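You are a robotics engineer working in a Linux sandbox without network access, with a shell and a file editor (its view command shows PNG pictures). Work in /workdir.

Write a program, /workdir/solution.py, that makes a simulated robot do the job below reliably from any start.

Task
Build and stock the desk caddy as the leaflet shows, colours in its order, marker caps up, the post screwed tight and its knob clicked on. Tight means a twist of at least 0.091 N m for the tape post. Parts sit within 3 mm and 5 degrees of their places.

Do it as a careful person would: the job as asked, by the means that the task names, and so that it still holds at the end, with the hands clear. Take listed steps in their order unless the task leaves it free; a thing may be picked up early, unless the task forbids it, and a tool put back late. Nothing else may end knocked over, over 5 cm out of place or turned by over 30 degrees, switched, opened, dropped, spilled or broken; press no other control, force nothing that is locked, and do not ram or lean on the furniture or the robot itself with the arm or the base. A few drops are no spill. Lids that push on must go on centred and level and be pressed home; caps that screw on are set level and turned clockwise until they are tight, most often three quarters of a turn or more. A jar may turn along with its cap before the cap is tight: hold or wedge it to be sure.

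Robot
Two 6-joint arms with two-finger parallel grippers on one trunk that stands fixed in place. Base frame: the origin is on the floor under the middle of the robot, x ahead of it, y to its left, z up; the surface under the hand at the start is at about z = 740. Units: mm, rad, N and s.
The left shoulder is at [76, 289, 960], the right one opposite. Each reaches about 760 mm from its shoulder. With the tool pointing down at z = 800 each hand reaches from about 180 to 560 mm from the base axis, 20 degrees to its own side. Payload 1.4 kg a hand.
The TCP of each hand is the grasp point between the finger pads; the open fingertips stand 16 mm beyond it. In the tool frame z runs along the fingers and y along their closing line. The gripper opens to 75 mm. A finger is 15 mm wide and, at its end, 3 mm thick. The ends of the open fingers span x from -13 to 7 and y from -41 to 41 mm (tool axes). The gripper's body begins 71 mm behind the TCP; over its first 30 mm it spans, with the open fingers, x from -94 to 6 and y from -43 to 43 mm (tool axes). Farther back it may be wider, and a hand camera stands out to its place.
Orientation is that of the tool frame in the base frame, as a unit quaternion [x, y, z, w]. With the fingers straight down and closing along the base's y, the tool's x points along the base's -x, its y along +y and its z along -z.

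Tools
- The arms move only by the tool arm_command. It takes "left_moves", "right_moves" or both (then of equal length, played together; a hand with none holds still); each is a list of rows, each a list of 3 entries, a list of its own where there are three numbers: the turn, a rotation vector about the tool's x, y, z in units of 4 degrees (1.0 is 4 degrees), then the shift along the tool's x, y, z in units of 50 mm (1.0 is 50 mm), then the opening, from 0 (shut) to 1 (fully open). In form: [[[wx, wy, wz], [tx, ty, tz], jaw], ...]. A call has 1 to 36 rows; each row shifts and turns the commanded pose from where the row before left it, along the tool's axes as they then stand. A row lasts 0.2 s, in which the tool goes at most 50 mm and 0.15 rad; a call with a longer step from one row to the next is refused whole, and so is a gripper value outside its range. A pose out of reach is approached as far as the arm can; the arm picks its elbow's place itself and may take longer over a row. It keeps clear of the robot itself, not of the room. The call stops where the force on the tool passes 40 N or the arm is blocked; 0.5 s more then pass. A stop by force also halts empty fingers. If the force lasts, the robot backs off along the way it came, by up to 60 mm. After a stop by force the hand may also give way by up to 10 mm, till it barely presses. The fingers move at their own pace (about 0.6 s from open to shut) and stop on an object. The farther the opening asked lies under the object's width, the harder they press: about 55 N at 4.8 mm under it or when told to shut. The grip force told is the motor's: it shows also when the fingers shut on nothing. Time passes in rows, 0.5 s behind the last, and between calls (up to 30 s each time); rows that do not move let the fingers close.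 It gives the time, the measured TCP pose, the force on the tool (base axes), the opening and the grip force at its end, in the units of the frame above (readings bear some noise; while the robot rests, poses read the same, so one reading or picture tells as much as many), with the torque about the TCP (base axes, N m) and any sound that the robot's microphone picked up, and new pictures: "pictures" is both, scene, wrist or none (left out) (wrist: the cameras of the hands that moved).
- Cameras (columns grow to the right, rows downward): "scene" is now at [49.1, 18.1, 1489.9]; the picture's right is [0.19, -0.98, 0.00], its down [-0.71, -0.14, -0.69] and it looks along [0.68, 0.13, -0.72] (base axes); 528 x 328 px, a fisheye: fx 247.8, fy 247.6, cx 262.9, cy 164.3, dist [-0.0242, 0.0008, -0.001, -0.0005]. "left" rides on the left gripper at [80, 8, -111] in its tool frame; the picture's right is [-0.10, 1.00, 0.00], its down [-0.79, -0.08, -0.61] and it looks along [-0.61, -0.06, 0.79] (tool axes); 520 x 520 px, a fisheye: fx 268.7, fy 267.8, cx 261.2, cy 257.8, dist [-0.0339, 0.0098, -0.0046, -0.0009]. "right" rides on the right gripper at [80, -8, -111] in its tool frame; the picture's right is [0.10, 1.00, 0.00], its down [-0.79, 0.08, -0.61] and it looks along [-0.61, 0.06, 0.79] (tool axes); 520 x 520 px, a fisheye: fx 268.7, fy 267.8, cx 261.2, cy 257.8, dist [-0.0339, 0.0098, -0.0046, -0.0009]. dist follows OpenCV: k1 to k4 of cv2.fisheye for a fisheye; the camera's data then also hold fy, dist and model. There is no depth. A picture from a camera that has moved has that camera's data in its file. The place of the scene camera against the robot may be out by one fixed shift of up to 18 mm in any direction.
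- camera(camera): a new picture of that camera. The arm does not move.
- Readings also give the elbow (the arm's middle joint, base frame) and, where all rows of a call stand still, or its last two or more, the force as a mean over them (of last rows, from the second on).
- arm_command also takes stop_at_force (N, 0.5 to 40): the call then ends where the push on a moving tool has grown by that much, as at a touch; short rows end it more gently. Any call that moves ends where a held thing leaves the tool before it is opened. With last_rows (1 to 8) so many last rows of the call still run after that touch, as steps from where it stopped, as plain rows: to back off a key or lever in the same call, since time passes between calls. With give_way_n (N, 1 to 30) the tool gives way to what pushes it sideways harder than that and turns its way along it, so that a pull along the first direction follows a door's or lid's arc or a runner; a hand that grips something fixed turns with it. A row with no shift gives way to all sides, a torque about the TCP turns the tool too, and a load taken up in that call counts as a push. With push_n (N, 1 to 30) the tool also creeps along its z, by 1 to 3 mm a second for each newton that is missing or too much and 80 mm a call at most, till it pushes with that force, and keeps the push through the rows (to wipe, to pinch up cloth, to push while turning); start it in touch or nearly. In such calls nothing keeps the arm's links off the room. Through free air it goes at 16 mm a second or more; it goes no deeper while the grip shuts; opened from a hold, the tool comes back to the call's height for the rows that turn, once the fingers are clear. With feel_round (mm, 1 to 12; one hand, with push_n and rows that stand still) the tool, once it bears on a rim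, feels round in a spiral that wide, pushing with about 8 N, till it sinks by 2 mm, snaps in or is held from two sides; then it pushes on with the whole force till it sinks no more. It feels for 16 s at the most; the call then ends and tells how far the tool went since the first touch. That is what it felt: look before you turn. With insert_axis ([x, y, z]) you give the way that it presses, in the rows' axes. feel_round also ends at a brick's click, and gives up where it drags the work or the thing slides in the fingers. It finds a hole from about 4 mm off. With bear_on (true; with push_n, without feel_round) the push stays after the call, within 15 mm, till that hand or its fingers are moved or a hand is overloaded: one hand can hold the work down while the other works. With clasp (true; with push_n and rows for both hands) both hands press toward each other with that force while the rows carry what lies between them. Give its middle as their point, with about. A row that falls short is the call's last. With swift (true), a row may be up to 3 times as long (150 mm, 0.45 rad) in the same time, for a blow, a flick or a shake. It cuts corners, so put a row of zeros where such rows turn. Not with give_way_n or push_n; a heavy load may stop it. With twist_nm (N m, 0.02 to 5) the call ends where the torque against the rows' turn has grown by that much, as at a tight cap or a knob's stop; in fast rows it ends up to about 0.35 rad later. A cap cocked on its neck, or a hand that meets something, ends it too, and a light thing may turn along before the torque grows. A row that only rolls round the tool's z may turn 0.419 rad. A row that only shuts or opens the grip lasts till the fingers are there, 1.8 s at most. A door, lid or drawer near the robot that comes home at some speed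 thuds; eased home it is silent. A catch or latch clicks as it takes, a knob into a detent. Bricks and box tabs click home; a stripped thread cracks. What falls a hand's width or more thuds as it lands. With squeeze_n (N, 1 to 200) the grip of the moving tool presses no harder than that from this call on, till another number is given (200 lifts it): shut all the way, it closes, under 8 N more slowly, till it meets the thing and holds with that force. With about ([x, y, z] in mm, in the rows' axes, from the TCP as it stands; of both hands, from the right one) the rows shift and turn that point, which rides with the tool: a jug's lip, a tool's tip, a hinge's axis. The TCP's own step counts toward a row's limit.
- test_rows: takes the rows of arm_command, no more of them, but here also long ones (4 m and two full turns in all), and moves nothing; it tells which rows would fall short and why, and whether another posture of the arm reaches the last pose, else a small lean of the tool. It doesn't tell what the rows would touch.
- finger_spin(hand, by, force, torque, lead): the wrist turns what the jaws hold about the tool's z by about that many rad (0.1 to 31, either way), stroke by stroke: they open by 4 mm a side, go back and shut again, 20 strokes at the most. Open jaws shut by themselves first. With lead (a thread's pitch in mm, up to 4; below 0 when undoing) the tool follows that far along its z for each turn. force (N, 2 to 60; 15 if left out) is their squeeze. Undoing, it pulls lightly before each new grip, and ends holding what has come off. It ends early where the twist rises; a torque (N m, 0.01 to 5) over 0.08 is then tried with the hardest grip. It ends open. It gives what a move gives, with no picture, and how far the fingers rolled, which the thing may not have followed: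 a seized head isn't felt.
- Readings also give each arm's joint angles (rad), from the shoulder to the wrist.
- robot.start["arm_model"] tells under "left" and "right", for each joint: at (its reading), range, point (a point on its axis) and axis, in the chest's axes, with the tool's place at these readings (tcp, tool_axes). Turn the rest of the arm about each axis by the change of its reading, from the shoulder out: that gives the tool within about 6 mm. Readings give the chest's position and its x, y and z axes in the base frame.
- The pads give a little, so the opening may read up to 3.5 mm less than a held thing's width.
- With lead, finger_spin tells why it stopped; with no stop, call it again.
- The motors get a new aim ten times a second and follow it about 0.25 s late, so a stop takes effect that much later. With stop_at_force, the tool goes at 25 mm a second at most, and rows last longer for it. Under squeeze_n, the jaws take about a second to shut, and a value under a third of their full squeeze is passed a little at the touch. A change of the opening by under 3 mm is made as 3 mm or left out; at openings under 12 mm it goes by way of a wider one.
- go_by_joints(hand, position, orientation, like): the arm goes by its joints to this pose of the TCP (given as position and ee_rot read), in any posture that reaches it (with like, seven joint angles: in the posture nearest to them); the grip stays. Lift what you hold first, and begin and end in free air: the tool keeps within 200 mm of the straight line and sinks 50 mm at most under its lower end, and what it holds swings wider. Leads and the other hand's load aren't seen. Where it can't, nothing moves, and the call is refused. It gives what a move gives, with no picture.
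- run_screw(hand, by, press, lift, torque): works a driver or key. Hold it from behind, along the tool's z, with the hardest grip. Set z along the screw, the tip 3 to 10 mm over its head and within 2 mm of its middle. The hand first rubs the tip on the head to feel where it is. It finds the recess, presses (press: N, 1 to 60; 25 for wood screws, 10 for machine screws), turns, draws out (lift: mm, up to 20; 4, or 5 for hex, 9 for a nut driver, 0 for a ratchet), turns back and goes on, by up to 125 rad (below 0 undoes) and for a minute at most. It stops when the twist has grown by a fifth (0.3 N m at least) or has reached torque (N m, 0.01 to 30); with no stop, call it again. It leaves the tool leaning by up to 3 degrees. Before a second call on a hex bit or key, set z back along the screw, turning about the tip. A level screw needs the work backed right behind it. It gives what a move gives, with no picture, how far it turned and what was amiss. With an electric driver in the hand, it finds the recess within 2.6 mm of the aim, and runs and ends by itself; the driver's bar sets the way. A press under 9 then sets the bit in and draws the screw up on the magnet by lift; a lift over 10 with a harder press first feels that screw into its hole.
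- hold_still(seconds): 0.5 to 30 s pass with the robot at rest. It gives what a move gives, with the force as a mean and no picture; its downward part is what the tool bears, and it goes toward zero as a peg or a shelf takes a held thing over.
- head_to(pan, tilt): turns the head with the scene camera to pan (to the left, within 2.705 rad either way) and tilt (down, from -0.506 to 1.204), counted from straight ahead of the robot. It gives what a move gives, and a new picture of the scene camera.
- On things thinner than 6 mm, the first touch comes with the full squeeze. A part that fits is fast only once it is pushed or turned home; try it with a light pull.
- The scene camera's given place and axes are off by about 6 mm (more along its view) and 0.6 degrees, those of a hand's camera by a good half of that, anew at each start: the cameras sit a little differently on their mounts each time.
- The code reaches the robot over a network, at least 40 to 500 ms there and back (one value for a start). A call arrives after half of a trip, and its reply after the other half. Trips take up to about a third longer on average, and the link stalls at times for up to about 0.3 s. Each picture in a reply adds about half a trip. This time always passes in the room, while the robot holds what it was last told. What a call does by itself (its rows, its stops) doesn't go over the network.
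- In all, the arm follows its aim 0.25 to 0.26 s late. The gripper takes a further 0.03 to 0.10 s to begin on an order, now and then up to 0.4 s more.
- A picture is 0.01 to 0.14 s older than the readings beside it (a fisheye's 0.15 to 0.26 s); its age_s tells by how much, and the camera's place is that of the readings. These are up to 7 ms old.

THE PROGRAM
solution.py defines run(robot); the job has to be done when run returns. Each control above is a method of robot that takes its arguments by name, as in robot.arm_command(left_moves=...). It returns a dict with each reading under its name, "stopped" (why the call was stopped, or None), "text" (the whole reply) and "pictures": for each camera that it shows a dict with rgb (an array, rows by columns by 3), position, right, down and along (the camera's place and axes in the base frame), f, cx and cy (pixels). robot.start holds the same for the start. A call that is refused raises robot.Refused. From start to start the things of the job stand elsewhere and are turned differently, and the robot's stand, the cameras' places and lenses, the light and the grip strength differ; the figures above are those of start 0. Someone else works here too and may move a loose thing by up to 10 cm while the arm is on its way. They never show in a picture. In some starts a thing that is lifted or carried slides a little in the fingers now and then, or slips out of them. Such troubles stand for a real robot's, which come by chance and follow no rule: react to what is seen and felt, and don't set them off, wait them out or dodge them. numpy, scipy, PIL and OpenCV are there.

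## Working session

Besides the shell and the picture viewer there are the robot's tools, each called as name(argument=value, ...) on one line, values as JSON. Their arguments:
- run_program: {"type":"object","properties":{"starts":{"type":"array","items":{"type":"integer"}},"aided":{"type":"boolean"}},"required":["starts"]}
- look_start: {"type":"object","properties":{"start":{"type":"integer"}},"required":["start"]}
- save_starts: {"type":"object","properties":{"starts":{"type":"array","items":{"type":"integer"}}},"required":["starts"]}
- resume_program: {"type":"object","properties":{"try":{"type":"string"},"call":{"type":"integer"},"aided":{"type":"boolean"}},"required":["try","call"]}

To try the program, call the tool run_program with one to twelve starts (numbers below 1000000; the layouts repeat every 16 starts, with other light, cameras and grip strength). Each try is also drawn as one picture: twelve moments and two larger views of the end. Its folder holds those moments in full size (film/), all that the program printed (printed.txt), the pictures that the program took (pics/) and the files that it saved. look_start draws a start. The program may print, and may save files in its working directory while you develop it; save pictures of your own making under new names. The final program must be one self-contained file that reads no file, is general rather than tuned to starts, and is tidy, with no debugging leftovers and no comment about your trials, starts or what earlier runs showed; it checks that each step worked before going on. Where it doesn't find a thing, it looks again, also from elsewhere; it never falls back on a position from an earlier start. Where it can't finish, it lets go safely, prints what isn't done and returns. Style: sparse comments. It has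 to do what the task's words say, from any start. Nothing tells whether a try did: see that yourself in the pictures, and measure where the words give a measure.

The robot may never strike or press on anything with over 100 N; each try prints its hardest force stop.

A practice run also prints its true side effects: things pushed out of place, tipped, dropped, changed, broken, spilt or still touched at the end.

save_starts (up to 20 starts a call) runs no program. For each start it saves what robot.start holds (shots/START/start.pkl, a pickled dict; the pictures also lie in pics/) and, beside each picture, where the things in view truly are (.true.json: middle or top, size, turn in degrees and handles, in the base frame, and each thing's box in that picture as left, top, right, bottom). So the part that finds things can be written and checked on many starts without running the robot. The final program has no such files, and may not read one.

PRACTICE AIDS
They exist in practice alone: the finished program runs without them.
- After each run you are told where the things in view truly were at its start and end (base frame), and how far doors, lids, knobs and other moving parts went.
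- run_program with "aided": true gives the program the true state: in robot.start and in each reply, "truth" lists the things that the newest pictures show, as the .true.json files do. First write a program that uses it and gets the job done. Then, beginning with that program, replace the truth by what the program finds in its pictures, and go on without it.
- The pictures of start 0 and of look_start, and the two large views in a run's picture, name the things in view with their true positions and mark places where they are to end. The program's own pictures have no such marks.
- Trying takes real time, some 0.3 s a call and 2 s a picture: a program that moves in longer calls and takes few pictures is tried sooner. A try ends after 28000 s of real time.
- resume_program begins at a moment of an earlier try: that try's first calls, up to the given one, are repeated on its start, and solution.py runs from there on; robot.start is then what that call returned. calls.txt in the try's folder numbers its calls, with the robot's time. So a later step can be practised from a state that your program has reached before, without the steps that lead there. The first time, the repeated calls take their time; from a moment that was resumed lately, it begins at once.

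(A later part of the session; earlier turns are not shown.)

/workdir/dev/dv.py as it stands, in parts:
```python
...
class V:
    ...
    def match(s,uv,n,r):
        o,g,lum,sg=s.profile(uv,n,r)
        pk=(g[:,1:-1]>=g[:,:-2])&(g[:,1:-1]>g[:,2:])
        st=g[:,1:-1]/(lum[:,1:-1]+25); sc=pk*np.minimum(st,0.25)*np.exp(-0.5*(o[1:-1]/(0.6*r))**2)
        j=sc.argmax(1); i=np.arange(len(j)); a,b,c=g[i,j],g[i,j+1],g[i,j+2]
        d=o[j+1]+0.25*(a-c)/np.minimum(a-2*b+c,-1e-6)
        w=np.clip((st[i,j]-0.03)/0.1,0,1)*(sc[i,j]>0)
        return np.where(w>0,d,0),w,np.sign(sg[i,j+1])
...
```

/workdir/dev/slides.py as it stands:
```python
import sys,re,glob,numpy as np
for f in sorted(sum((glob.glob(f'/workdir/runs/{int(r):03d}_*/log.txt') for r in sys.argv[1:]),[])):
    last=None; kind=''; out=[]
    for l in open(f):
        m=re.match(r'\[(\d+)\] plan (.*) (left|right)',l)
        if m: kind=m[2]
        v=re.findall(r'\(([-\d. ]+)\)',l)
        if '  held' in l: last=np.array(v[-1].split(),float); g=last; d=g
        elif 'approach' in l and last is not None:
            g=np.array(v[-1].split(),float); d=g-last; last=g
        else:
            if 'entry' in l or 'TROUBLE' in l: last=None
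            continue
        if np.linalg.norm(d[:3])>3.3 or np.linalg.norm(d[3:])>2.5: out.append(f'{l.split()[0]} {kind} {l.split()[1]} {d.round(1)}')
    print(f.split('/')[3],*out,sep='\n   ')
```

run_program(starts=[4,7,11,13,108,111,112,114])

```text
start 4: the program ran to its end; ended at 1443 s after 663 calls; force stops 0; side effects: none; picture: runs/036_start4/film.png
truly, at the start (base frame, mm): caddy base middle [473.0, 23.0, 753.0], turned -76.0 degrees; long caddy wall middle [305.0, 50.0, 772.0], turned -84.0 degrees; long caddy wall middle [346.0, 55.0, 772.0], turned -84.0 degrees; caddy cross wall middle [499.0, 388.0, 777.0], turned 4.0 degrees; caddy cross wall middle [502.0, 351.0, 777.0], turned 4.0 degrees; caddy cross wall middle [504.0, 313.0, 777.0], turned 4.0 degrees; caddy cross wall middle [507.0, 275.0, 777.0], turned 4.0 degrees; marker plate middle [329.0, 331.0, 748.0], turned -155.0 degrees; red felt marker middle [499.0, -262.0, 805.0], turned -97.0 degrees; blue felt marker middle [511.0, -170.0, 805.0], turned -97.0 degrees; green felt marker middle [505.0, -216.0, 805.0], turned -97.0 degrees; yellow memo block middle [600.0, 333.0, 779.0], turned 58.0 degrees; pink memo block middle [323.0, 202.0, 779.0], turned 88.0 degrees; purple tape roll middle [725.0, -216.0, 747.0], turned 99.0 degrees; orange tape roll middle [375.0, -244.0, 747.0], turned -53.0 degrees; black tape roll middle [275.0, -138.0, 747.0], turned -120.0 degrees
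truly, at the end (base frame, mm): caddy base middle [469.0, 20.0, 753.0], turned -78.0 degrees; long caddy wall middle [437.0, 52.0, 775.0], turned -78.0 degrees; long caddy wall middle [486.0, 62.0, 775.0], turned -78.0 degrees; caddy cross wall middle [479.0, -22.0, 787.0], turned 12.0 degrees; caddy cross wall middle [456.0, 80.0, 787.0], turned 12.0 degrees; caddy cross wall middle [450.0, 108.0, 787.0], turned 12.0 degrees; caddy cross wall middle [444.0, 137.0, 787.0], turned 12.0 degrees; marker plate middle [467.0, 28.0, 806.0], turned 102.0 degrees; red felt marker middle [499.0, -262.0, 805.0], turned -97.0 degrees; blue felt marker middle [511.0, -170.0, 805.0], turned -97.0 degrees; green felt marker middle [505.0, -216.0, 805.0], turned -97.0 degrees; yellow memo block middle [600.0, 333.0, 779.0], turned 58.0 degrees; pink memo block middle [323.0, 202.0, 779.0], turned 88.0 degrees; purple tape roll middle [725.0, -216.0, 747.0], turned 99.0 degrees; orange tape roll middle [375.0, -244.0, 747.0], turned -53.0 degrees; black tape roll middle [275.0, -138.0, 747.0], turned -120.0 degrees
Giving up: no hand can bring the purple roll
Not done: purple roll, orange roll, black roll, white roll, knob, yellow memo, pink memo, red marker, blue marker, green marker

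start 7: the program ran to its end; ended at 499 s after 237 calls; force stops 0; side effects: none; picture: runs/036_start7/film.png
truly, at the start (base frame, mm): caddy base middle [544.0, -81.0, 753.0], turned -87.0 degrees; long caddy wall middle [367.0, 44.0, 772.0], turned -98.0 degrees; long caddy wall middle [409.0, 38.0, 772.0], turned -98.0 degrees; caddy cross wall middle [549.0, 266.0, 777.0], turned -3.0 degrees; caddy cross wall middle [547.0, 228.0, 777.0], turned -3.0 degrees; caddy cross wall middle [545.0, 190.0, 777.0], turned -3.0 degrees; caddy cross wall middle [544.0, 152.0, 777.0], turned -3.0 degrees; marker plate middle [647.0, 325.0, 748.0], turned 90.0 degrees; red felt marker middle [551.0, -367.0, 805.0], turned -78.0 degrees; blue felt marker middle [532.0, -277.0, 805.0], turned -78.0 degrees; green felt marker middle [542.0, -322.0, 805.0], turned -78.0 degrees; yellow memo block middle [455.0, 193.0, 779.0], turned 136.0 degrees; pink memo block middle [305.0, 233.0, 779.0], turned -168.0 degrees; purple tape roll middle [313.0, -372.0, 747.0], turned 59.0 degrees; orange tape roll middle [426.0, -176.0, 747.0], turned -135.0 degrees; black tape roll middle [355.0, -293.0, 747.0], turned 63.0 degrees
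truly, at the end (base frame, mm): caddy base middle [545.0, -80.0, 753.0], turned -87.0 degrees; long caddy wall middle [517.0, -44.0, 775.0], turned -86.0 degrees; long caddy wall middle [567.0, -41.0, 775.0], turned -86.0 degrees; caddy cross wall middle [548.0, -123.0, 787.0], turned -176.0 degrees; caddy cross wall middle [541.0, -19.0, 787.0], turned 4.0 degrees; caddy cross wall middle [539.0, 10.0, 787.0], turned 3.0 degrees; caddy cross wall middle [538.0, 39.0, 787.0], turned 3.0 degrees; marker plate middle [647.0, 325.0, 748.0], turned 90.0 degrees; red felt marker middle [551.0, -367.0, 805.0], turned -78.0 degrees; blue felt marker middle [532.0, -277.0, 805.0], turned -78.0 degrees; green felt marker middle [542.0, -322.0, 805.0], turned -78.0 degrees; yellow memo block middle [455.0, 193.0, 779.0], turned 136.0 degrees; pink memo block middle [305.0, 233.0, 779.0], turned -168.0 degrees; purple tape roll middle [313.0, -372.0, 747.0], turned 59.0 degrees; orange tape roll middle [426.0, -176.0, 747.0], turned -135.0 degrees; black tape roll middle [355.0, -293.0, 747.0], turned 63.0 degrees
Giving up: no hand can bring the plate
Not done: plate, post, purple roll, orange roll, black roll, white roll, knob, yellow memo, pink memo, red marker, blue marker, green marker

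start 11: the program ran to its end; ended at 1401 s after 774 calls; force stops 0; side effects: none; picture: runs/036_start11/film.png
truly, at the start (base frame, mm): caddy base middle [534.0, -22.0, 753.0], turned -93.0 degrees; long caddy wall middle [359.0, 13.0, 772.0], turned -100.0 degrees; long caddy wall middle [400.0, 5.0, 772.0], turned -100.0 degrees; caddy cross wall middle [581.0, 320.0, 777.0], turned -9.0 degrees; caddy cross wall middle [575.0, 283.0, 777.0], turned -9.0 degrees; caddy cross wall middle [569.0, 245.0, 777.0], turned -9.0 degrees; caddy cross wall middle [563.0, 207.0, 777.0], turned -9.0 degrees; marker plate middle [413.0, 336.0, 748.0], turned -29.0 degrees; red felt marker middle [544.0, -382.0, 805.0], turned -88.0 degrees; blue felt marker middle [541.0, -290.0, 805.0], turned -88.0 degrees; green felt marker middle [543.0, -336.0, 805.0], turned -88.0 degrees; yellow memo block middle [361.0, 223.0, 779.0], turned 83.0 degrees; pink memo block middle [301.0, 333.0, 779.0], turned 121.0 degrees; purple tape roll middle [462.0, -374.0, 747.0], turned -65.0 degrees; orange tape roll middle [315.0, -313.0, 747.0], turned 59.0 degrees; black tape roll middle [320.0, -436.0, 747.0], turned 131.0 degrees
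truly, at the end (base frame, mm): caddy base middle [532.0, -23.0, 753.0], turned -94.0 degrees; long caddy wall middle [560.0, 12.0, 775.0], turned -94.0 degrees; long caddy wall middle [510.0, 16.0, 775.0], turned -94.0 degrees; caddy cross wall middle [530.0, -67.0, 787.0], turned -4.0 degrees; caddy cross wall middle [537.0, 38.0, 787.0], turned -4.0 degrees; caddy cross wall middle [539.0, 66.0, 787.0], turned -4.0 degrees; caddy cross wall middle [541.0, 95.0, 787.0], turned -4.0 degrees; marker plate middle [533.0, -15.0, 806.0], turned -94.0 degrees; red felt marker middle [544.0, -382.0, 805.0], turned -88.0 degrees; blue felt marker middle [541.0, -290.0, 805.0], turned -88.0 degrees; green felt marker middle [543.0, -336.0, 805.0], turned -88.0 degrees; yellow memo block middle [361.0, 223.0, 779.0], turned 83.0 degrees; pink memo block middle [301.0, 333.0, 779.0], turned 121.0 degrees; purple tape roll middle [524.0, -129.0, 761.0], turned -26.0 degrees; orange tape roll middle [525.0, -129.0, 776.0], turned -22.0 degrees; black tape roll middle [525.0, -129.0, 791.0], turned 50.0 degrees
Giving up: the knob is not where it was
Not done: knob, yellow memo, pink memo, red marker, blue marker, green marker

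start 13: the program ran to its end; ended at 1562 s after 785 calls; force stops 0; side effects: none; picture: runs/036_start13/film.png
truly, at the start (base frame, mm): caddy base middle [470.0, -36.0, 753.0], turned -95.0 degrees; long caddy wall middle [311.0, 0.0, 772.0], turned -105.0 degrees; long caddy wall middle [351.0, -11.0, 772.0], turned -105.0 degrees; caddy cross wall middle [506.0, 322.0, 777.0], turned -20.0 degrees; caddy cross wall middle [493.0, 286.0, 777.0], turned -20.0 degrees; caddy cross wall middle [480.0, 250.0, 777.0], turned -20.0 degrees; caddy cross wall middle [467.0, 215.0, 777.0], turned -20.0 degrees; marker plate middle [304.0, 196.0, 748.0], turned 120.0 degrees; red felt marker middle [500.0, -315.0, 805.0], turned -84.0 degrees; blue felt marker middle [491.0, -223.0, 805.0], turned -84.0 degrees; green felt marker middle [496.0, -269.0, 805.0], turned -84.0 degrees; yellow memo block middle [327.0, 391.0, 779.0], turned 177.0 degrees; pink memo block middle [471.0, 137.0, 779.0], turned 93.0 degrees; purple tape roll middle [435.0, -416.0, 747.0], turned 69.0 degrees; orange tape roll middle [346.0, -177.0, 747.0], turned 179.0 degrees; black tape roll middle [275.0, -279.0, 747.0], turned 70.0 degrees
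truly, at the end (base frame, mm): caddy base middle [470.0, -37.0, 753.0], turned -96.0 degrees; long caddy wall middle [448.0, 2.0, 775.0], turned -95.0 degrees; long caddy wall middle [499.0, -3.0, 775.0], turned -95.0 degrees; caddy cross wall middle [482.0, 81.0, 787.0], turned -5.0 degrees; caddy cross wall middle [479.0, 52.0, 787.0], turned -5.0 degrees; caddy cross wall middle [476.0, 23.0, 787.0], turned -5.0 degrees; caddy cross wall middle [466.0, -81.0, 787.0], turned -5.0 degrees; marker plate middle [471.0, -29.0, 806.0], turned 85.0 degrees; red felt marker middle [474.0, 3.0, 815.0], turned -35.0 degrees; blue felt marker middle [471.0, -29.0, 815.0], turned 25.0 degrees; green felt marker middle [468.0, -61.0, 815.0], turned -5.0 degrees; yellow memo block middle [480.0, 65.0, 793.0], turned -95.0 degrees; pink memo block middle [477.0, 37.0, 793.0], turned 84.0 degrees; purple tape roll middle [460.0, -142.0, 761.0], turned 79.0 degrees; orange tape roll middle [460.0, -142.0, 776.0], turned 126.0 degrees; black tape roll middle [460.0, -142.0, 791.0], turned 19.0 degrees
The caddy is built and stocked.

start 108: the program ran to its end; ended at 1652 s after 806 calls; force stops 0; side effects: none; picture: runs/036_start108/film.png
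truly, at the start (base frame, mm): caddy base middle [467.0, 129.0, 753.0], turned -99.0 degrees; long caddy wall middle [297.0, 164.0, 772.0], turned -90.0 degrees; long caddy wall middle [339.0, 164.0, 772.0], turned -90.0 degrees; caddy cross wall middle [574.0, 472.0, 777.0], turned -27.0 degrees; caddy cross wall middle [556.0, 438.0, 777.0], turned -27.0 degrees; caddy cross wall middle [539.0, 404.0, 777.0], turned -27.0 degrees; caddy cross wall middle [522.0, 370.0, 777.0], turned -27.0 degrees; marker plate middle [315.0, 489.0, 748.0], turned 155.0 degrees; red felt marker middle [512.0, -199.0, 805.0], turned -96.0 degrees; blue felt marker middle [521.0, -107.0, 805.0], turned -96.0 degrees; green felt marker middle [517.0, -153.0, 805.0], turned -96.0 degrees; yellow memo block middle [346.0, 336.0, 779.0], turned 64.0 degrees; pink memo block middle [422.0, 421.0, 779.0], turned 11.0 degrees; purple tape roll middle [330.0, -302.0, 747.0], turned 13.0 degrees; orange tape roll middle [319.0, -94.0, 747.0], turned -61.0 degrees; black tape roll middle [428.0, -181.0, 747.0], turned 136.0 degrees
truly, at the end (base frame, mm): caddy base middle [467.0, 128.0, 753.0], turned -99.0 degrees; long caddy wall middle [448.0, 169.0, 775.0], turned -99.0 degrees; long caddy wall middle [498.0, 161.0, 776.0], turned -99.0 degrees; caddy cross wall middle [460.0, 85.0, 787.0], turned -9.0 degrees; caddy cross wall middle [477.0, 189.0, 787.0], turned -9.0 degrees; caddy cross wall middle [481.0, 217.0, 787.0], turned -9.0 degrees; caddy cross wall middle [486.0, 246.0, 787.0], turned -9.0 degrees; marker plate middle [469.0, 138.0, 806.0], turned 81.0 degrees; red felt marker middle [474.0, 169.0, 816.0], turned -128.0 degrees; blue felt marker middle [469.0,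 137.0, 816.0], turned -114.0 degrees; green felt marker middle [465.0, 107.0, 816.0], turned -144.0 degrees; yellow memo block middle [482.0, 231.0, 793.0], turned -100.0 degrees; pink memo block middle [477.0, 202.0, 793.0], turned 81.0 degrees; purple tape roll middle [449.0, 23.0, 761.0], turned -55.0 degrees; orange tape roll middle [449.0, 24.0, 776.0], turned 109.0 degrees; black tape roll middle [449.0, 24.0, 791.0], turned -20.0 degrees
The caddy is built and stocked.

start 111: the program ran to its end; ended at 1664 s after 781 calls; force stops 0; side effects: none; picture: runs/036_start111/film.png
truly, at the start (base frame, mm): caddy base middle [424.0, 68.0, 753.0], turned -87.0 degrees; long caddy wall middle [244.0, 157.0, 772.0], turned -91.0 degrees; long caddy wall middle [286.0, 157.0, 772.0], turned -91.0 degrees; caddy cross wall middle [439.0, 368.0, 777.0], turned -9.0 degrees; caddy cross wall middle [433.0, 331.0, 777.0], turned -9.0 degrees; caddy cross wall middle [427.0, 293.0, 777.0], turned -9.0 degrees; caddy cross wall middle [421.0, 255.0, 777.0], turned -9.0 degrees; marker plate middle [307.0, 376.0, 748.0], turned 88.0 degrees; red felt marker middle [439.0, -235.0, 805.0], turned -86.0 degrees; blue felt marker middle [433.0, -143.0, 805.0], turned -86.0 degrees; green felt marker middle [436.0, -189.0, 805.0], turned -86.0 degrees; yellow memo block middle [217.0, 304.0, 779.0], turned 131.0 degrees; pink memo block middle [534.0, 297.0, 779.0], turned -103.0 degrees; purple tape roll middle [233.0, -322.0, 747.0], turned -95.0 degrees; orange tape roll middle [214.0, -194.0, 747.0], turned -89.0 degrees; black tape roll middle [361.0, -171.0, 747.0], turned 171.0 degrees
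truly, at the end (base frame, mm): caddy base middle [423.0, 63.0, 753.0], turned -88.0 degrees; long caddy wall middle [397.0, 100.0, 775.0], turned -88.0 degrees; long caddy wall middle [448.0, 101.0, 776.0], turned -88.0 degrees; caddy cross wall middle [419.0, 182.0, 787.0], turned 2.0 degrees; caddy cross wall middle [420.0, 153.0, 787.0], turned 2.0 degrees; caddy cross wall middle [422.0, 124.0, 787.0], turned 2.0 degrees; caddy cross wall middle [425.0, 19.0, 787.0], turned 2.0 degrees; marker plate middle [425.0, 73.0, 806.0], turned -88.0 degrees; red felt marker middle [423.0, 104.0, 816.0], turned -133.0 degrees; blue felt marker middle [425.0, 72.0, 816.0], turned -163.0 degrees; green felt marker middle [426.0, 40.0, 816.0], turned -88.0 degrees; yellow memo block middle [420.0, 167.0, 793.0], turned 92.0 degrees; pink memo block middle [419.0, 138.0, 793.0], turned 92.0 degrees; purple tape roll middle [427.0, -43.0, 761.0], turned 178.0 degrees; orange tape roll middle [427.0, -43.0, 776.0], turned -131.0 degrees; black tape roll middle [428.0, -43.0, 791.0], turned 73.0 degrees
The caddy is built and stocked.

start 112: the program ran to its end; ended at 1590 s after 763 calls; force stops 0; side effects: none; picture: runs/036_start112/film.png
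truly, at the start (base frame, mm): caddy base middle [405.0, -30.0, 753.0], turned -88.0 degrees; long caddy wall middle [249.0, -31.0, 772.0], turned -103.0 degrees; long caddy wall middle [290.0, -40.0, 772.0], turned -103.0 degrees; caddy cross wall middle [461.0, 276.0, 777.0], turned -4.0 degrees; caddy cross wall middle [459.0, 238.0, 777.0], turned -4.0 degrees; caddy cross wall middle [456.0, 200.0, 777.0], turned -4.0 degrees; caddy cross wall middle [454.0, 162.0, 777.0], turned -4.0 degrees; marker plate middle [402.0, 345.0, 748.0], turned 175.0 degrees; red felt marker middle [480.0, -366.0, 805.0], turned -90.0 degrees; blue felt marker middle [480.0, -274.0, 805.0], turned -90.0 degrees; green felt marker middle [480.0, -320.0, 805.0], turned -90.0 degrees; yellow memo block middle [327.0, -243.0, 779.0], turned 116.0 degrees; pink memo block middle [298.0, 149.0, 779.0], turned -121.0 degrees; purple tape roll middle [396.0, -462.0, 747.0], turned 147.0 degrees; orange tape roll middle [396.0, -242.0, 747.0], turned -128.0 degrees; black tape roll middle [314.0, -467.0, 747.0], turned 156.0 degrees
truly, at the end (base frame, mm): caddy base middle [406.0, -31.0, 753.0], turned -88.0 degrees; long caddy wall middle [380.0, 6.0, 775.0], turned -88.0 degrees; long caddy wall middle [430.0, 7.0, 775.0], turned -88.0 degrees; caddy cross wall middle [408.0, -75.0, 787.0], turned 2.0 degrees; caddy cross wall middle [405.0, 30.0, 787.0], turned 2.0 degrees; caddy cross wall middle [404.0, 59.0, 787.0], turned 2.0 degrees; caddy cross wall middle [403.0, 88.0, 787.0], turned 2.0 degrees; marker plate middle [406.0, -24.0, 806.0], turned 92.0 degrees; red felt marker middle [404.0, 9.0, 816.0], turned -27.0 degrees; blue felt marker middle [406.0, -24.0, 815.0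], turned 32.0 degrees; green felt marker middle [407.0, -55.0, 816.0], turned -28.0 degrees; yellow memo block middle [403.0, 74.0, 793.0], turned -88.0 degrees; pink memo block middle [403.0, 45.0, 793.0], turned 92.0 degrees; purple tape roll middle [410.0, -137.0, 761.0], turned 73.0 degrees; orange tape roll middle [410.0, -137.0, 776.0], turned 156.0 degrees; black tape roll middle [410.0, -137.0, 791.0], turned -82.0 degrees
The caddy is built and stocked.

start 114: the program ran to its end; ended at 1318 s after 691 calls; force stops 0; side effects: none; picture: runs/036_start114/film.png
truly, at the start (base frame, mm): caddy base middle [425.0, -135.0, 753.0], turned -87.0 degrees; long caddy wall middle [258.0, -142.0, 772.0], turned -106.0 degrees; long caddy wall middle [299.0, -154.0, 772.0], turned -106.0 degrees; caddy cross wall middle [443.0, 231.0, 777.0], turned -2.0 degrees; caddy cross wall middle [441.0, 193.0, 777.0], turned -2.0 degrees; caddy cross wall middle [439.0, 155.0, 777.0], turned -2.0 degrees; caddy cross wall middle [438.0, 117.0, 777.0], turned -2.0 degrees; marker plate middle [264.0, 151.0, 748.0], turned 106.0 degrees; red felt marker middle [438.0, -428.0, 805.0], turned -93.0 degrees; blue felt marker middle [443.0, -336.0, 805.0], turned -93.0 degrees; green felt marker middle [440.0, -382.0, 805.0], turned -93.0 degrees; yellow memo block middle [268.0, 318.0, 779.0], turned 156.0 degrees; pink memo block middle [536.0, 304.0, 779.0], turned 8.0 degrees; purple tape roll middle [210.0, -386.0, 747.0], turned -43.0 degrees; orange tape roll middle [281.0, -314.0, 747.0], turned 179.0 degrees; black tape roll middle [300.0, -515.0, 747.0], turned -139.0 degrees
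truly, at the end (base frame, mm): caddy base middle [423.0, -135.0, 753.0], turned -87.0 degrees; long caddy wall middle [397.0, -99.0, 775.0], turned -87.0 degrees; long caddy wall middle [447.0, -97.0, 775.0], turned -87.0 degrees; caddy cross wall middle [418.0, -17.0, 787.0], turned 3.0 degrees; caddy cross wall middle [419.0, -46.0, 787.0], turned 3.0 degrees; caddy cross wall middle [421.0, -75.0, 787.0], turned 3.0 degrees; caddy cross wall middle [426.0, -179.0, 787.0], turned 2.0 degrees; marker plate middle [423.0, -127.0, 806.0], turned 93.0 degrees; red felt marker middle [438.0, -428.0, 805.0], turned -93.0 degrees; blue felt marker middle [443.0, -336.0, 805.0], turned -93.0 degrees; green felt marker middle [440.0, -382.0, 805.0], turned -93.0 degrees; yellow memo block middle [268.0, 318.0, 779.0], turned 156.0 degrees; pink memo block middle [536.0, 304.0, 779.0], turned 8.0 degrees; purple tape roll middle [428.0, -241.0, 761.0], turned -42.0 degrees; orange tape roll middle [428.0, -241.0, 776.0], turned -163.0 degrees; black tape roll middle [300.0, -515.0, 747.0], turned -139.0 degrees
Giving up: no hand can bring the black roll
Not done: black roll, white roll, knob, yellow memo, pink memo, red marker, blue marker, green marker
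```

```bash
cd /workdir; cat > dev/tr.sh <<'E'
for d in /workdir/runs/$(printf %03d $1)_*; do echo == $(basename $d) $(stat -c %y $d/log.txt | cut -c12-19); grep -E "TROUBLE|STOPPED|SHORT|doubts \[.+\]|find again|seek|check |ODD|Error" $d/log.txt | grep -v "'snap'}" | cut -c1-${3:-130} | awk '{k=$0; sub(/^\[[0-9]+\]/,"",k); if (k!=p) print; p=k}' | head -${2:-12}; done
E
bash dev/tr.sh 36; cd dev; python slides.py 36; cat > ent.py <<'E'
import sys,re,glob,collections,numpy as np
E=collections.defaultdict(list); D=collections.defaultdict(list)
for f in sorted(sum((glob.glob(f'/workdir/runs/{int(r):03d}_*/log.txt') for r in sys.argv[1:]),[])):
    kind=''; prev=None
    for l in open(f):
        m=re.match(r'\[(\d+)\] plan (.*) (left|right)',l)
        if m: kind=m[2].split()[-1] if 'wall' not in m[2] else m[2]; stop='None' not in l
        m=re.search(r'entry ([\d.]+)',l)
        if m:
            k=(kind,m[1] if kind!='roll' else '')
            if prev==k: E[k][-1]+=1
            else: E[k].append(1)
            prev=k
        else: prev=None
        m=re.search(r'  (down|level|seen|released) \(([-\d. ]+)\)',l)
        if m and not stop: D[kind,m[1]].append(np.array(m[2].split(),float))
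for k,v in E.items(): print(k,dict(sorted(collections.Counter(v).items())))
for k,v in sorted(D.items()):
    v=np.array(v); print(k,len(v),'z %.1f+-%.1f (%.1f..%.1f) xy max %.1f'%(v[:,2].mean(),v[:,2].std(),v[:,2].min(),v[:,2].max(),np.hypot(v[:,0],v[:,1]).max()))
E
python ent.py 36
```

```text
== 036_start108 18:11:20
[218] TROUBLE the plate does not go in
== 036_start11 18:06:35
[222] TROUBLE the plate does not go in
[265] TROUBLE the post does not sit right
[616] TROUBLE the knob is not where it was
[631] find again knob (0.5) (1.0 0.0 0.0 667.2 0.0 1.0 0.0 -445.6 0.0 0.0 1.0 740.0)
[636] TROUBLE the knob is not where it was
[651] find again knob (0.5) (1.0 0.0 0.0 667.7 0.0 1.0 0.0 -453.9 0.0 0.0 1.0 740.0)
[656] TROUBLE the knob is not where it was
[671] find again knob (0.5) (1.0 0.0 0.0 667.4 0.0 1.0 0.0 -453.2 0.0 0.0 1.0 740.0)
[676] TROUBLE the knob is not where it was
[691] find again knob (0.5) (1.0 0.0 0.0 668.2 0.0 1.0 0.0 -452.5 0.0 0.0 1.0 740.0)
[694] TROUBLE the knob is not where it was
[709] find again knob (0.5) (1.0 0.0 0.0 670.3 0.0 1.0 0.0 -452.9 0.0 0.0 1.0 740.0)
== 036_start111 18:12:19
[615] TROUBLE the knob is held up
== 036_start112 18:09:51
== 036_start114 18:09:26
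[220] TROUBLE the plate does not go in
[667] TROUBLE no hand can bring the black roll
== 036_start13 18:09:47
[77] TROUBLE the long wall does not sit right
== 036_start4 18:14:52
[213] TROUBLE the plate does not go in
[633] TROUBLE no hand can bring the purple roll
== 036_start7 17:51:12
[213] TROUBLE no hand can bring the plate
036_start108
   [751] blue marker held [-4.  -0.  -2.  -0.   1.2  0. ]
   [776] green marker held [ 0.6 -0.  -3.5 -0.  -1.2  0. ]
036_start11
   [578] black roll approach [-0.9 -0.1  3.8 -0.3 -0.8 -0.1]
036_start111
   [504] purple roll held [ 0.2  0.  -3.7  0.1 -0.5  0. ]
   [701] red marker held [-2.8  0.2 -3.3  0.2  0.3 -0.1]
036_start112
   [242] post held [-1.7 -0.2  3.8  0.2  0.  -0.3]
036_start114
   [44] long wall held [-0.3 -0.1  3.3  0.  -2.2  0.2]
036_start13
   [71] long wall approach [ 1.1 -0.2  3.3 -0.1 -0.1  0.1]
   [523] purple roll held [-0.3 -0.1 -3.3  0.1  0.5 -0. ]
   [676] pink memo held [-2.8  0.1 -2.  -0.4 -1.   0.5]
036_start4
036_start7
('long wall', '6.00') {1: 12, 2: 2, 3: 2, 4: 1}
('cross wall', '50.80') {1: 31, 3: 1}
('cross wall', '25.60') {1: 29, 2: 2, 6: 1}
('plate', '21.30') {1: 13, 2: 6}
('plate', '6.30') {1: 3, 2: 2, 3: 1, 7: 1, 14: 12}
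('post', '10.00') {1: 7}
('roll', '') {1: 18, 3: 3, 5: 1}
('knob', '14.00') {1: 5}
('memo', '65.80') {1: 8}
('memo', '50.80') {1: 7, 2: 1}
('marker', '60.50') {1: 11, 2: 1}
('cross wall', '11.30') {1: 1}
('cross wall', 'down') 32 z 0.5+-0.9 (-0.9..3.1) xy max 2.5
('cross wall', 'released') 32 z 0.1+-0.3 (-0.4..0.8) xy max 0.7
('cross wall', 'seen') 32 z 0.6+-0.9 (-0.7..2.9) xy max 2.5
('knob', 'down') 4 z 3.3+-1.0 (2.1..4.9) xy max 2.0
('knob', 'released') 4 z 0.3+-0.3 (-0.0..0.7) xy max 0.8
('long wall', 'level') 17 z 0.0+-2.0 (-2.2..5.1) xy max 1.9
('long wall', 'released') 16 z -0.7+-0.5 (-1.5..0.1) xy max 1.9
('long wall', 'seen') 17 z 0.1+-1.4 (-1.5..3.8) xy max 3.4
('marker', 'down') 12 z 1.5+-0.8 (0.6..3.5) xy max 3.0
('marker', 'released') 12 z 1.0+-0.3 (0.5..1.5) xy max 1.7
('marker', 'seen') 12 z 1.7+-0.6 (0.9..3.3) xy max 5.7
('memo', 'down') 8 z 1.1+-1.3 (0.0..3.8) xy max 1.6
('memo', 'released') 8 z 0.4+-0.3 (-0.1..0.9) xy max 0.9
('memo', 'seen') 8 z 1.1+-1.0 (0.2..3.0) xy max 1.6
('plate', 'down') 7 z 0.6+-1.1 (-1.4..2.0) xy max 2.7
('plate', 'released') 7 z -0.6+-0.4 (-1.4..-0.1) xy max 1.3
('plate', 'seen') 7 z 1.1+-1.4 (-1.3..2.7) xy max 2.1
('post', 'down') 7 z -1.3+-0.7 (-2.6..-0.6) xy max 1.8
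('post', 'released') 7 z -1.7+-0.7 (-2.2..0.0) xy max 2.4
('post', 'seen') 7 z -1.1+-0.6 (-2.3..-0.5) xy max 4.2
('roll', 'down') 22 z 0.6+-2.0 (-4.7..2.8) xy max 3.2
('roll', 'released') 22 z 1.6+-0.4 (1.0..2.6) xy max 1.7
('roll', 'seen') 16 z 2.5+-0.6 (1.6..3.6) xy max 1.8
```

```bash
cd /workdir/dev; wc -l src/*.py; cat lib.py; cat ../solution.py
```

```text
   274 src/a_geom.py
   168 src/b_parts.py
    66 src/c_kin.py
   122 src/d_picture.py
   286 src/e_world.py
   144 src/f_arm.py
   144 src/g_search.py
   245 src/h_plan.py
   143 src/i_rig.py
   190 src/j_lookout.py
   267 src/k_handler.py
   178 src/l_job.py
  2227 total
import sys,glob,pickle,time,os
sys.path.insert(0,'/workdir/dev')
for _f in sorted(glob.glob('/workdir/dev/src/*.py')): exec(compile(open(_f).read(),_f,'exec'))
from PIL import Image
np.set_printoptions(precision=2,suppress=True,linewidth=200)
def save(im,path): Image.fromarray(np.clip(np.asarray(im),0,255).astype(np.uint8)).save(path)
def tile(ims,n):
    ims=list(ims); h=max(i.shape[0] for i in ims); w=max(i.shape[1] for i in ims)
    ims=[np.pad(i,((0,h-i.shape[0]),(0,w-i.shape[1]),(0,0))) for i in ims]
    while len(ims)%n: ims.append(ims[0]*0)
    return np.vstack([np.hstack(ims[i:i+n]) for i in range(0,len(ims),n)])
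def survey_log(s): return pickle.load(open(glob.glob(f'/workdir/runs/01[01]_start{s}')[0]+'/log.pkl','rb'))
def draw(world,pic,bodies=None,k=2,gam=0.7,box=None,col=(255,0,0)):
    im=cv2.resize((255*(pic.rgb/255.)**gam).astype(np.uint8),None,fx=k,fy=k,interpolation=cv2.INTER_CUBIC)
    if bodies is None:
        bodies=world.present()+[f for a in world.arms if a.camera is pic.camera for f in a.fingers]
    for o in (world.outlines(pic,bodies) if bodies else []):
        for u in (o.uv+.5)*k-.5: cv2.circle(im,(int(round(u[0])),int(round(u[1]))),1 if k>3 else 0,col,-1)
    if box is not None: im=im[max(0,int(box[1]*k)):int(box[3]*k),max(0,int(box[0]*k)):int(box[2]*k)]
    return np.ascontiguousarray(np.rot90(im,2)) if pic.rgb.shape[0]==520 else im
def truth_of(r):
    T={}
    for t in r.get('truth',[]): T.setdefault(t['name'],[]).append(t)
    return T
def tpose(ts,z=740):
    c=np.mean([t['centre'] for t in ts],0); return flat(c[0],c[1],z,ts[0]['yaw']*DEG)
# ---- dev harness
LOG={'f':None,'n':0,'calls':0}
def note(*a):
    if LOG['f']: print('[%d]'%LOG['calls'],*[fmt(x) for x in a],file=LOG['f'],flush=True)
def fmt(x):
    if isinstance(x,Match): return '<e%.2f c%.2f s%.2f n%d%s>'%(x.edges,x.colour,x.share,x.count,'' if x.fits else ' NO')
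    if isinstance(x,(float,np.floating)): return '%.2f'%x
    if isinstance(x,np.ndarray): return '('+' '.join('%.1f'%v for v in x.ravel())+')'
    return x
WATCH=set()
def record(job,tool,r):
    with open('stiff.pkl','ab') as f:
        for a in job.arms: pickle.dump((LOG['calls'],tool,a.side,joints_for(a.side,a.command)[0],joints_for(a.side,read_pose(r,a.name))[0],r[a.name+'_force'],r[a.name+'_wrist_torque'],r.get(a.name+'_mean force'),r['stopped']),f)
def odd(tool,r):
    new=[k for k in r if not k.startswith(('left','right','chest','head')) and k not in('stopped','text','clock','pictures','truth')]
    if new: note('ODD',{k:r[k] for k in new})
    for t in r.get('truth',[]):
        if t['name'] in WATCH: note('TRUTH',t)
    if r['stopped']: note('STOPPED',r['stopped'])
def snap(job,pic):
    if LOG['f']:
        ok,png=cv2.imencode('.png',pic.rgb)
        d=dict(f=pic.focus[0],fy=pic.focus[1],cx=pic.middle[0],cy=pic.middle[1],dist=pic.distortion)
        pickle.dump((job.world,pic.camera,d,png),open('ov/%04d.pkl'%LOG['calls'],'wb'))
def unsnap(run,call,start='*'):
    w,cam,d,png=pickle.load(open(glob.glob(f'/workdir/runs/{run:03d}_start{start}/ov/{call:04d}.pkl')[0],'rb'))
    d['rgb']=cv2.imdecode(png,1); return w,Picture(d,cam)
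def show(job,pic):
    if LOG['f']:
        cv2.imwrite('ov/%04d.jpg'%LOG['calls'],draw(job.world,pic,k=2)[...,::-1],[cv2.IMWRITE_JPEG_QUALITY,92])
class Counted:
    def __init__(s,robot): s.r=robot; s.start=robot.start; s.Refused=robot.Refused; s.last=robot.start
    def __getattr__(s,n):
        def f(**k):
            LOG['calls']+=1; s.last=getattr(s.r,n)(**k); return s.last
        return f
def checkpoint(job,tag):
    r,job.robot=job.robot,None; pickle.dump((LOG['calls'],tag,job),open('ck_%04d.pkl'%LOG['calls'],'wb')); job.robot=r; note('=== checkpoint',tag)
def begin(robot,ck=None):
    LOG['f']=open('log.txt','w'); LOG['calls']=0; os.makedirs('ov',exist_ok=True); robot=Counted(robot)
    if ck is None: return Job(robot),0
    LOG['calls'],tag,job=pickle.load(open(ck,'rb')); job.robot=robot; return job,tag

ROLL_COLOURS,MEMO_COLOURS,MARKER_COLOURS=(PALETTES[k] for k in('roll','memo','marker'))
import sys; sys.path.insert(0,'/workdir/dev')
from lib import *
def run(robot):
    job,first=begin(robot); job.run()
```

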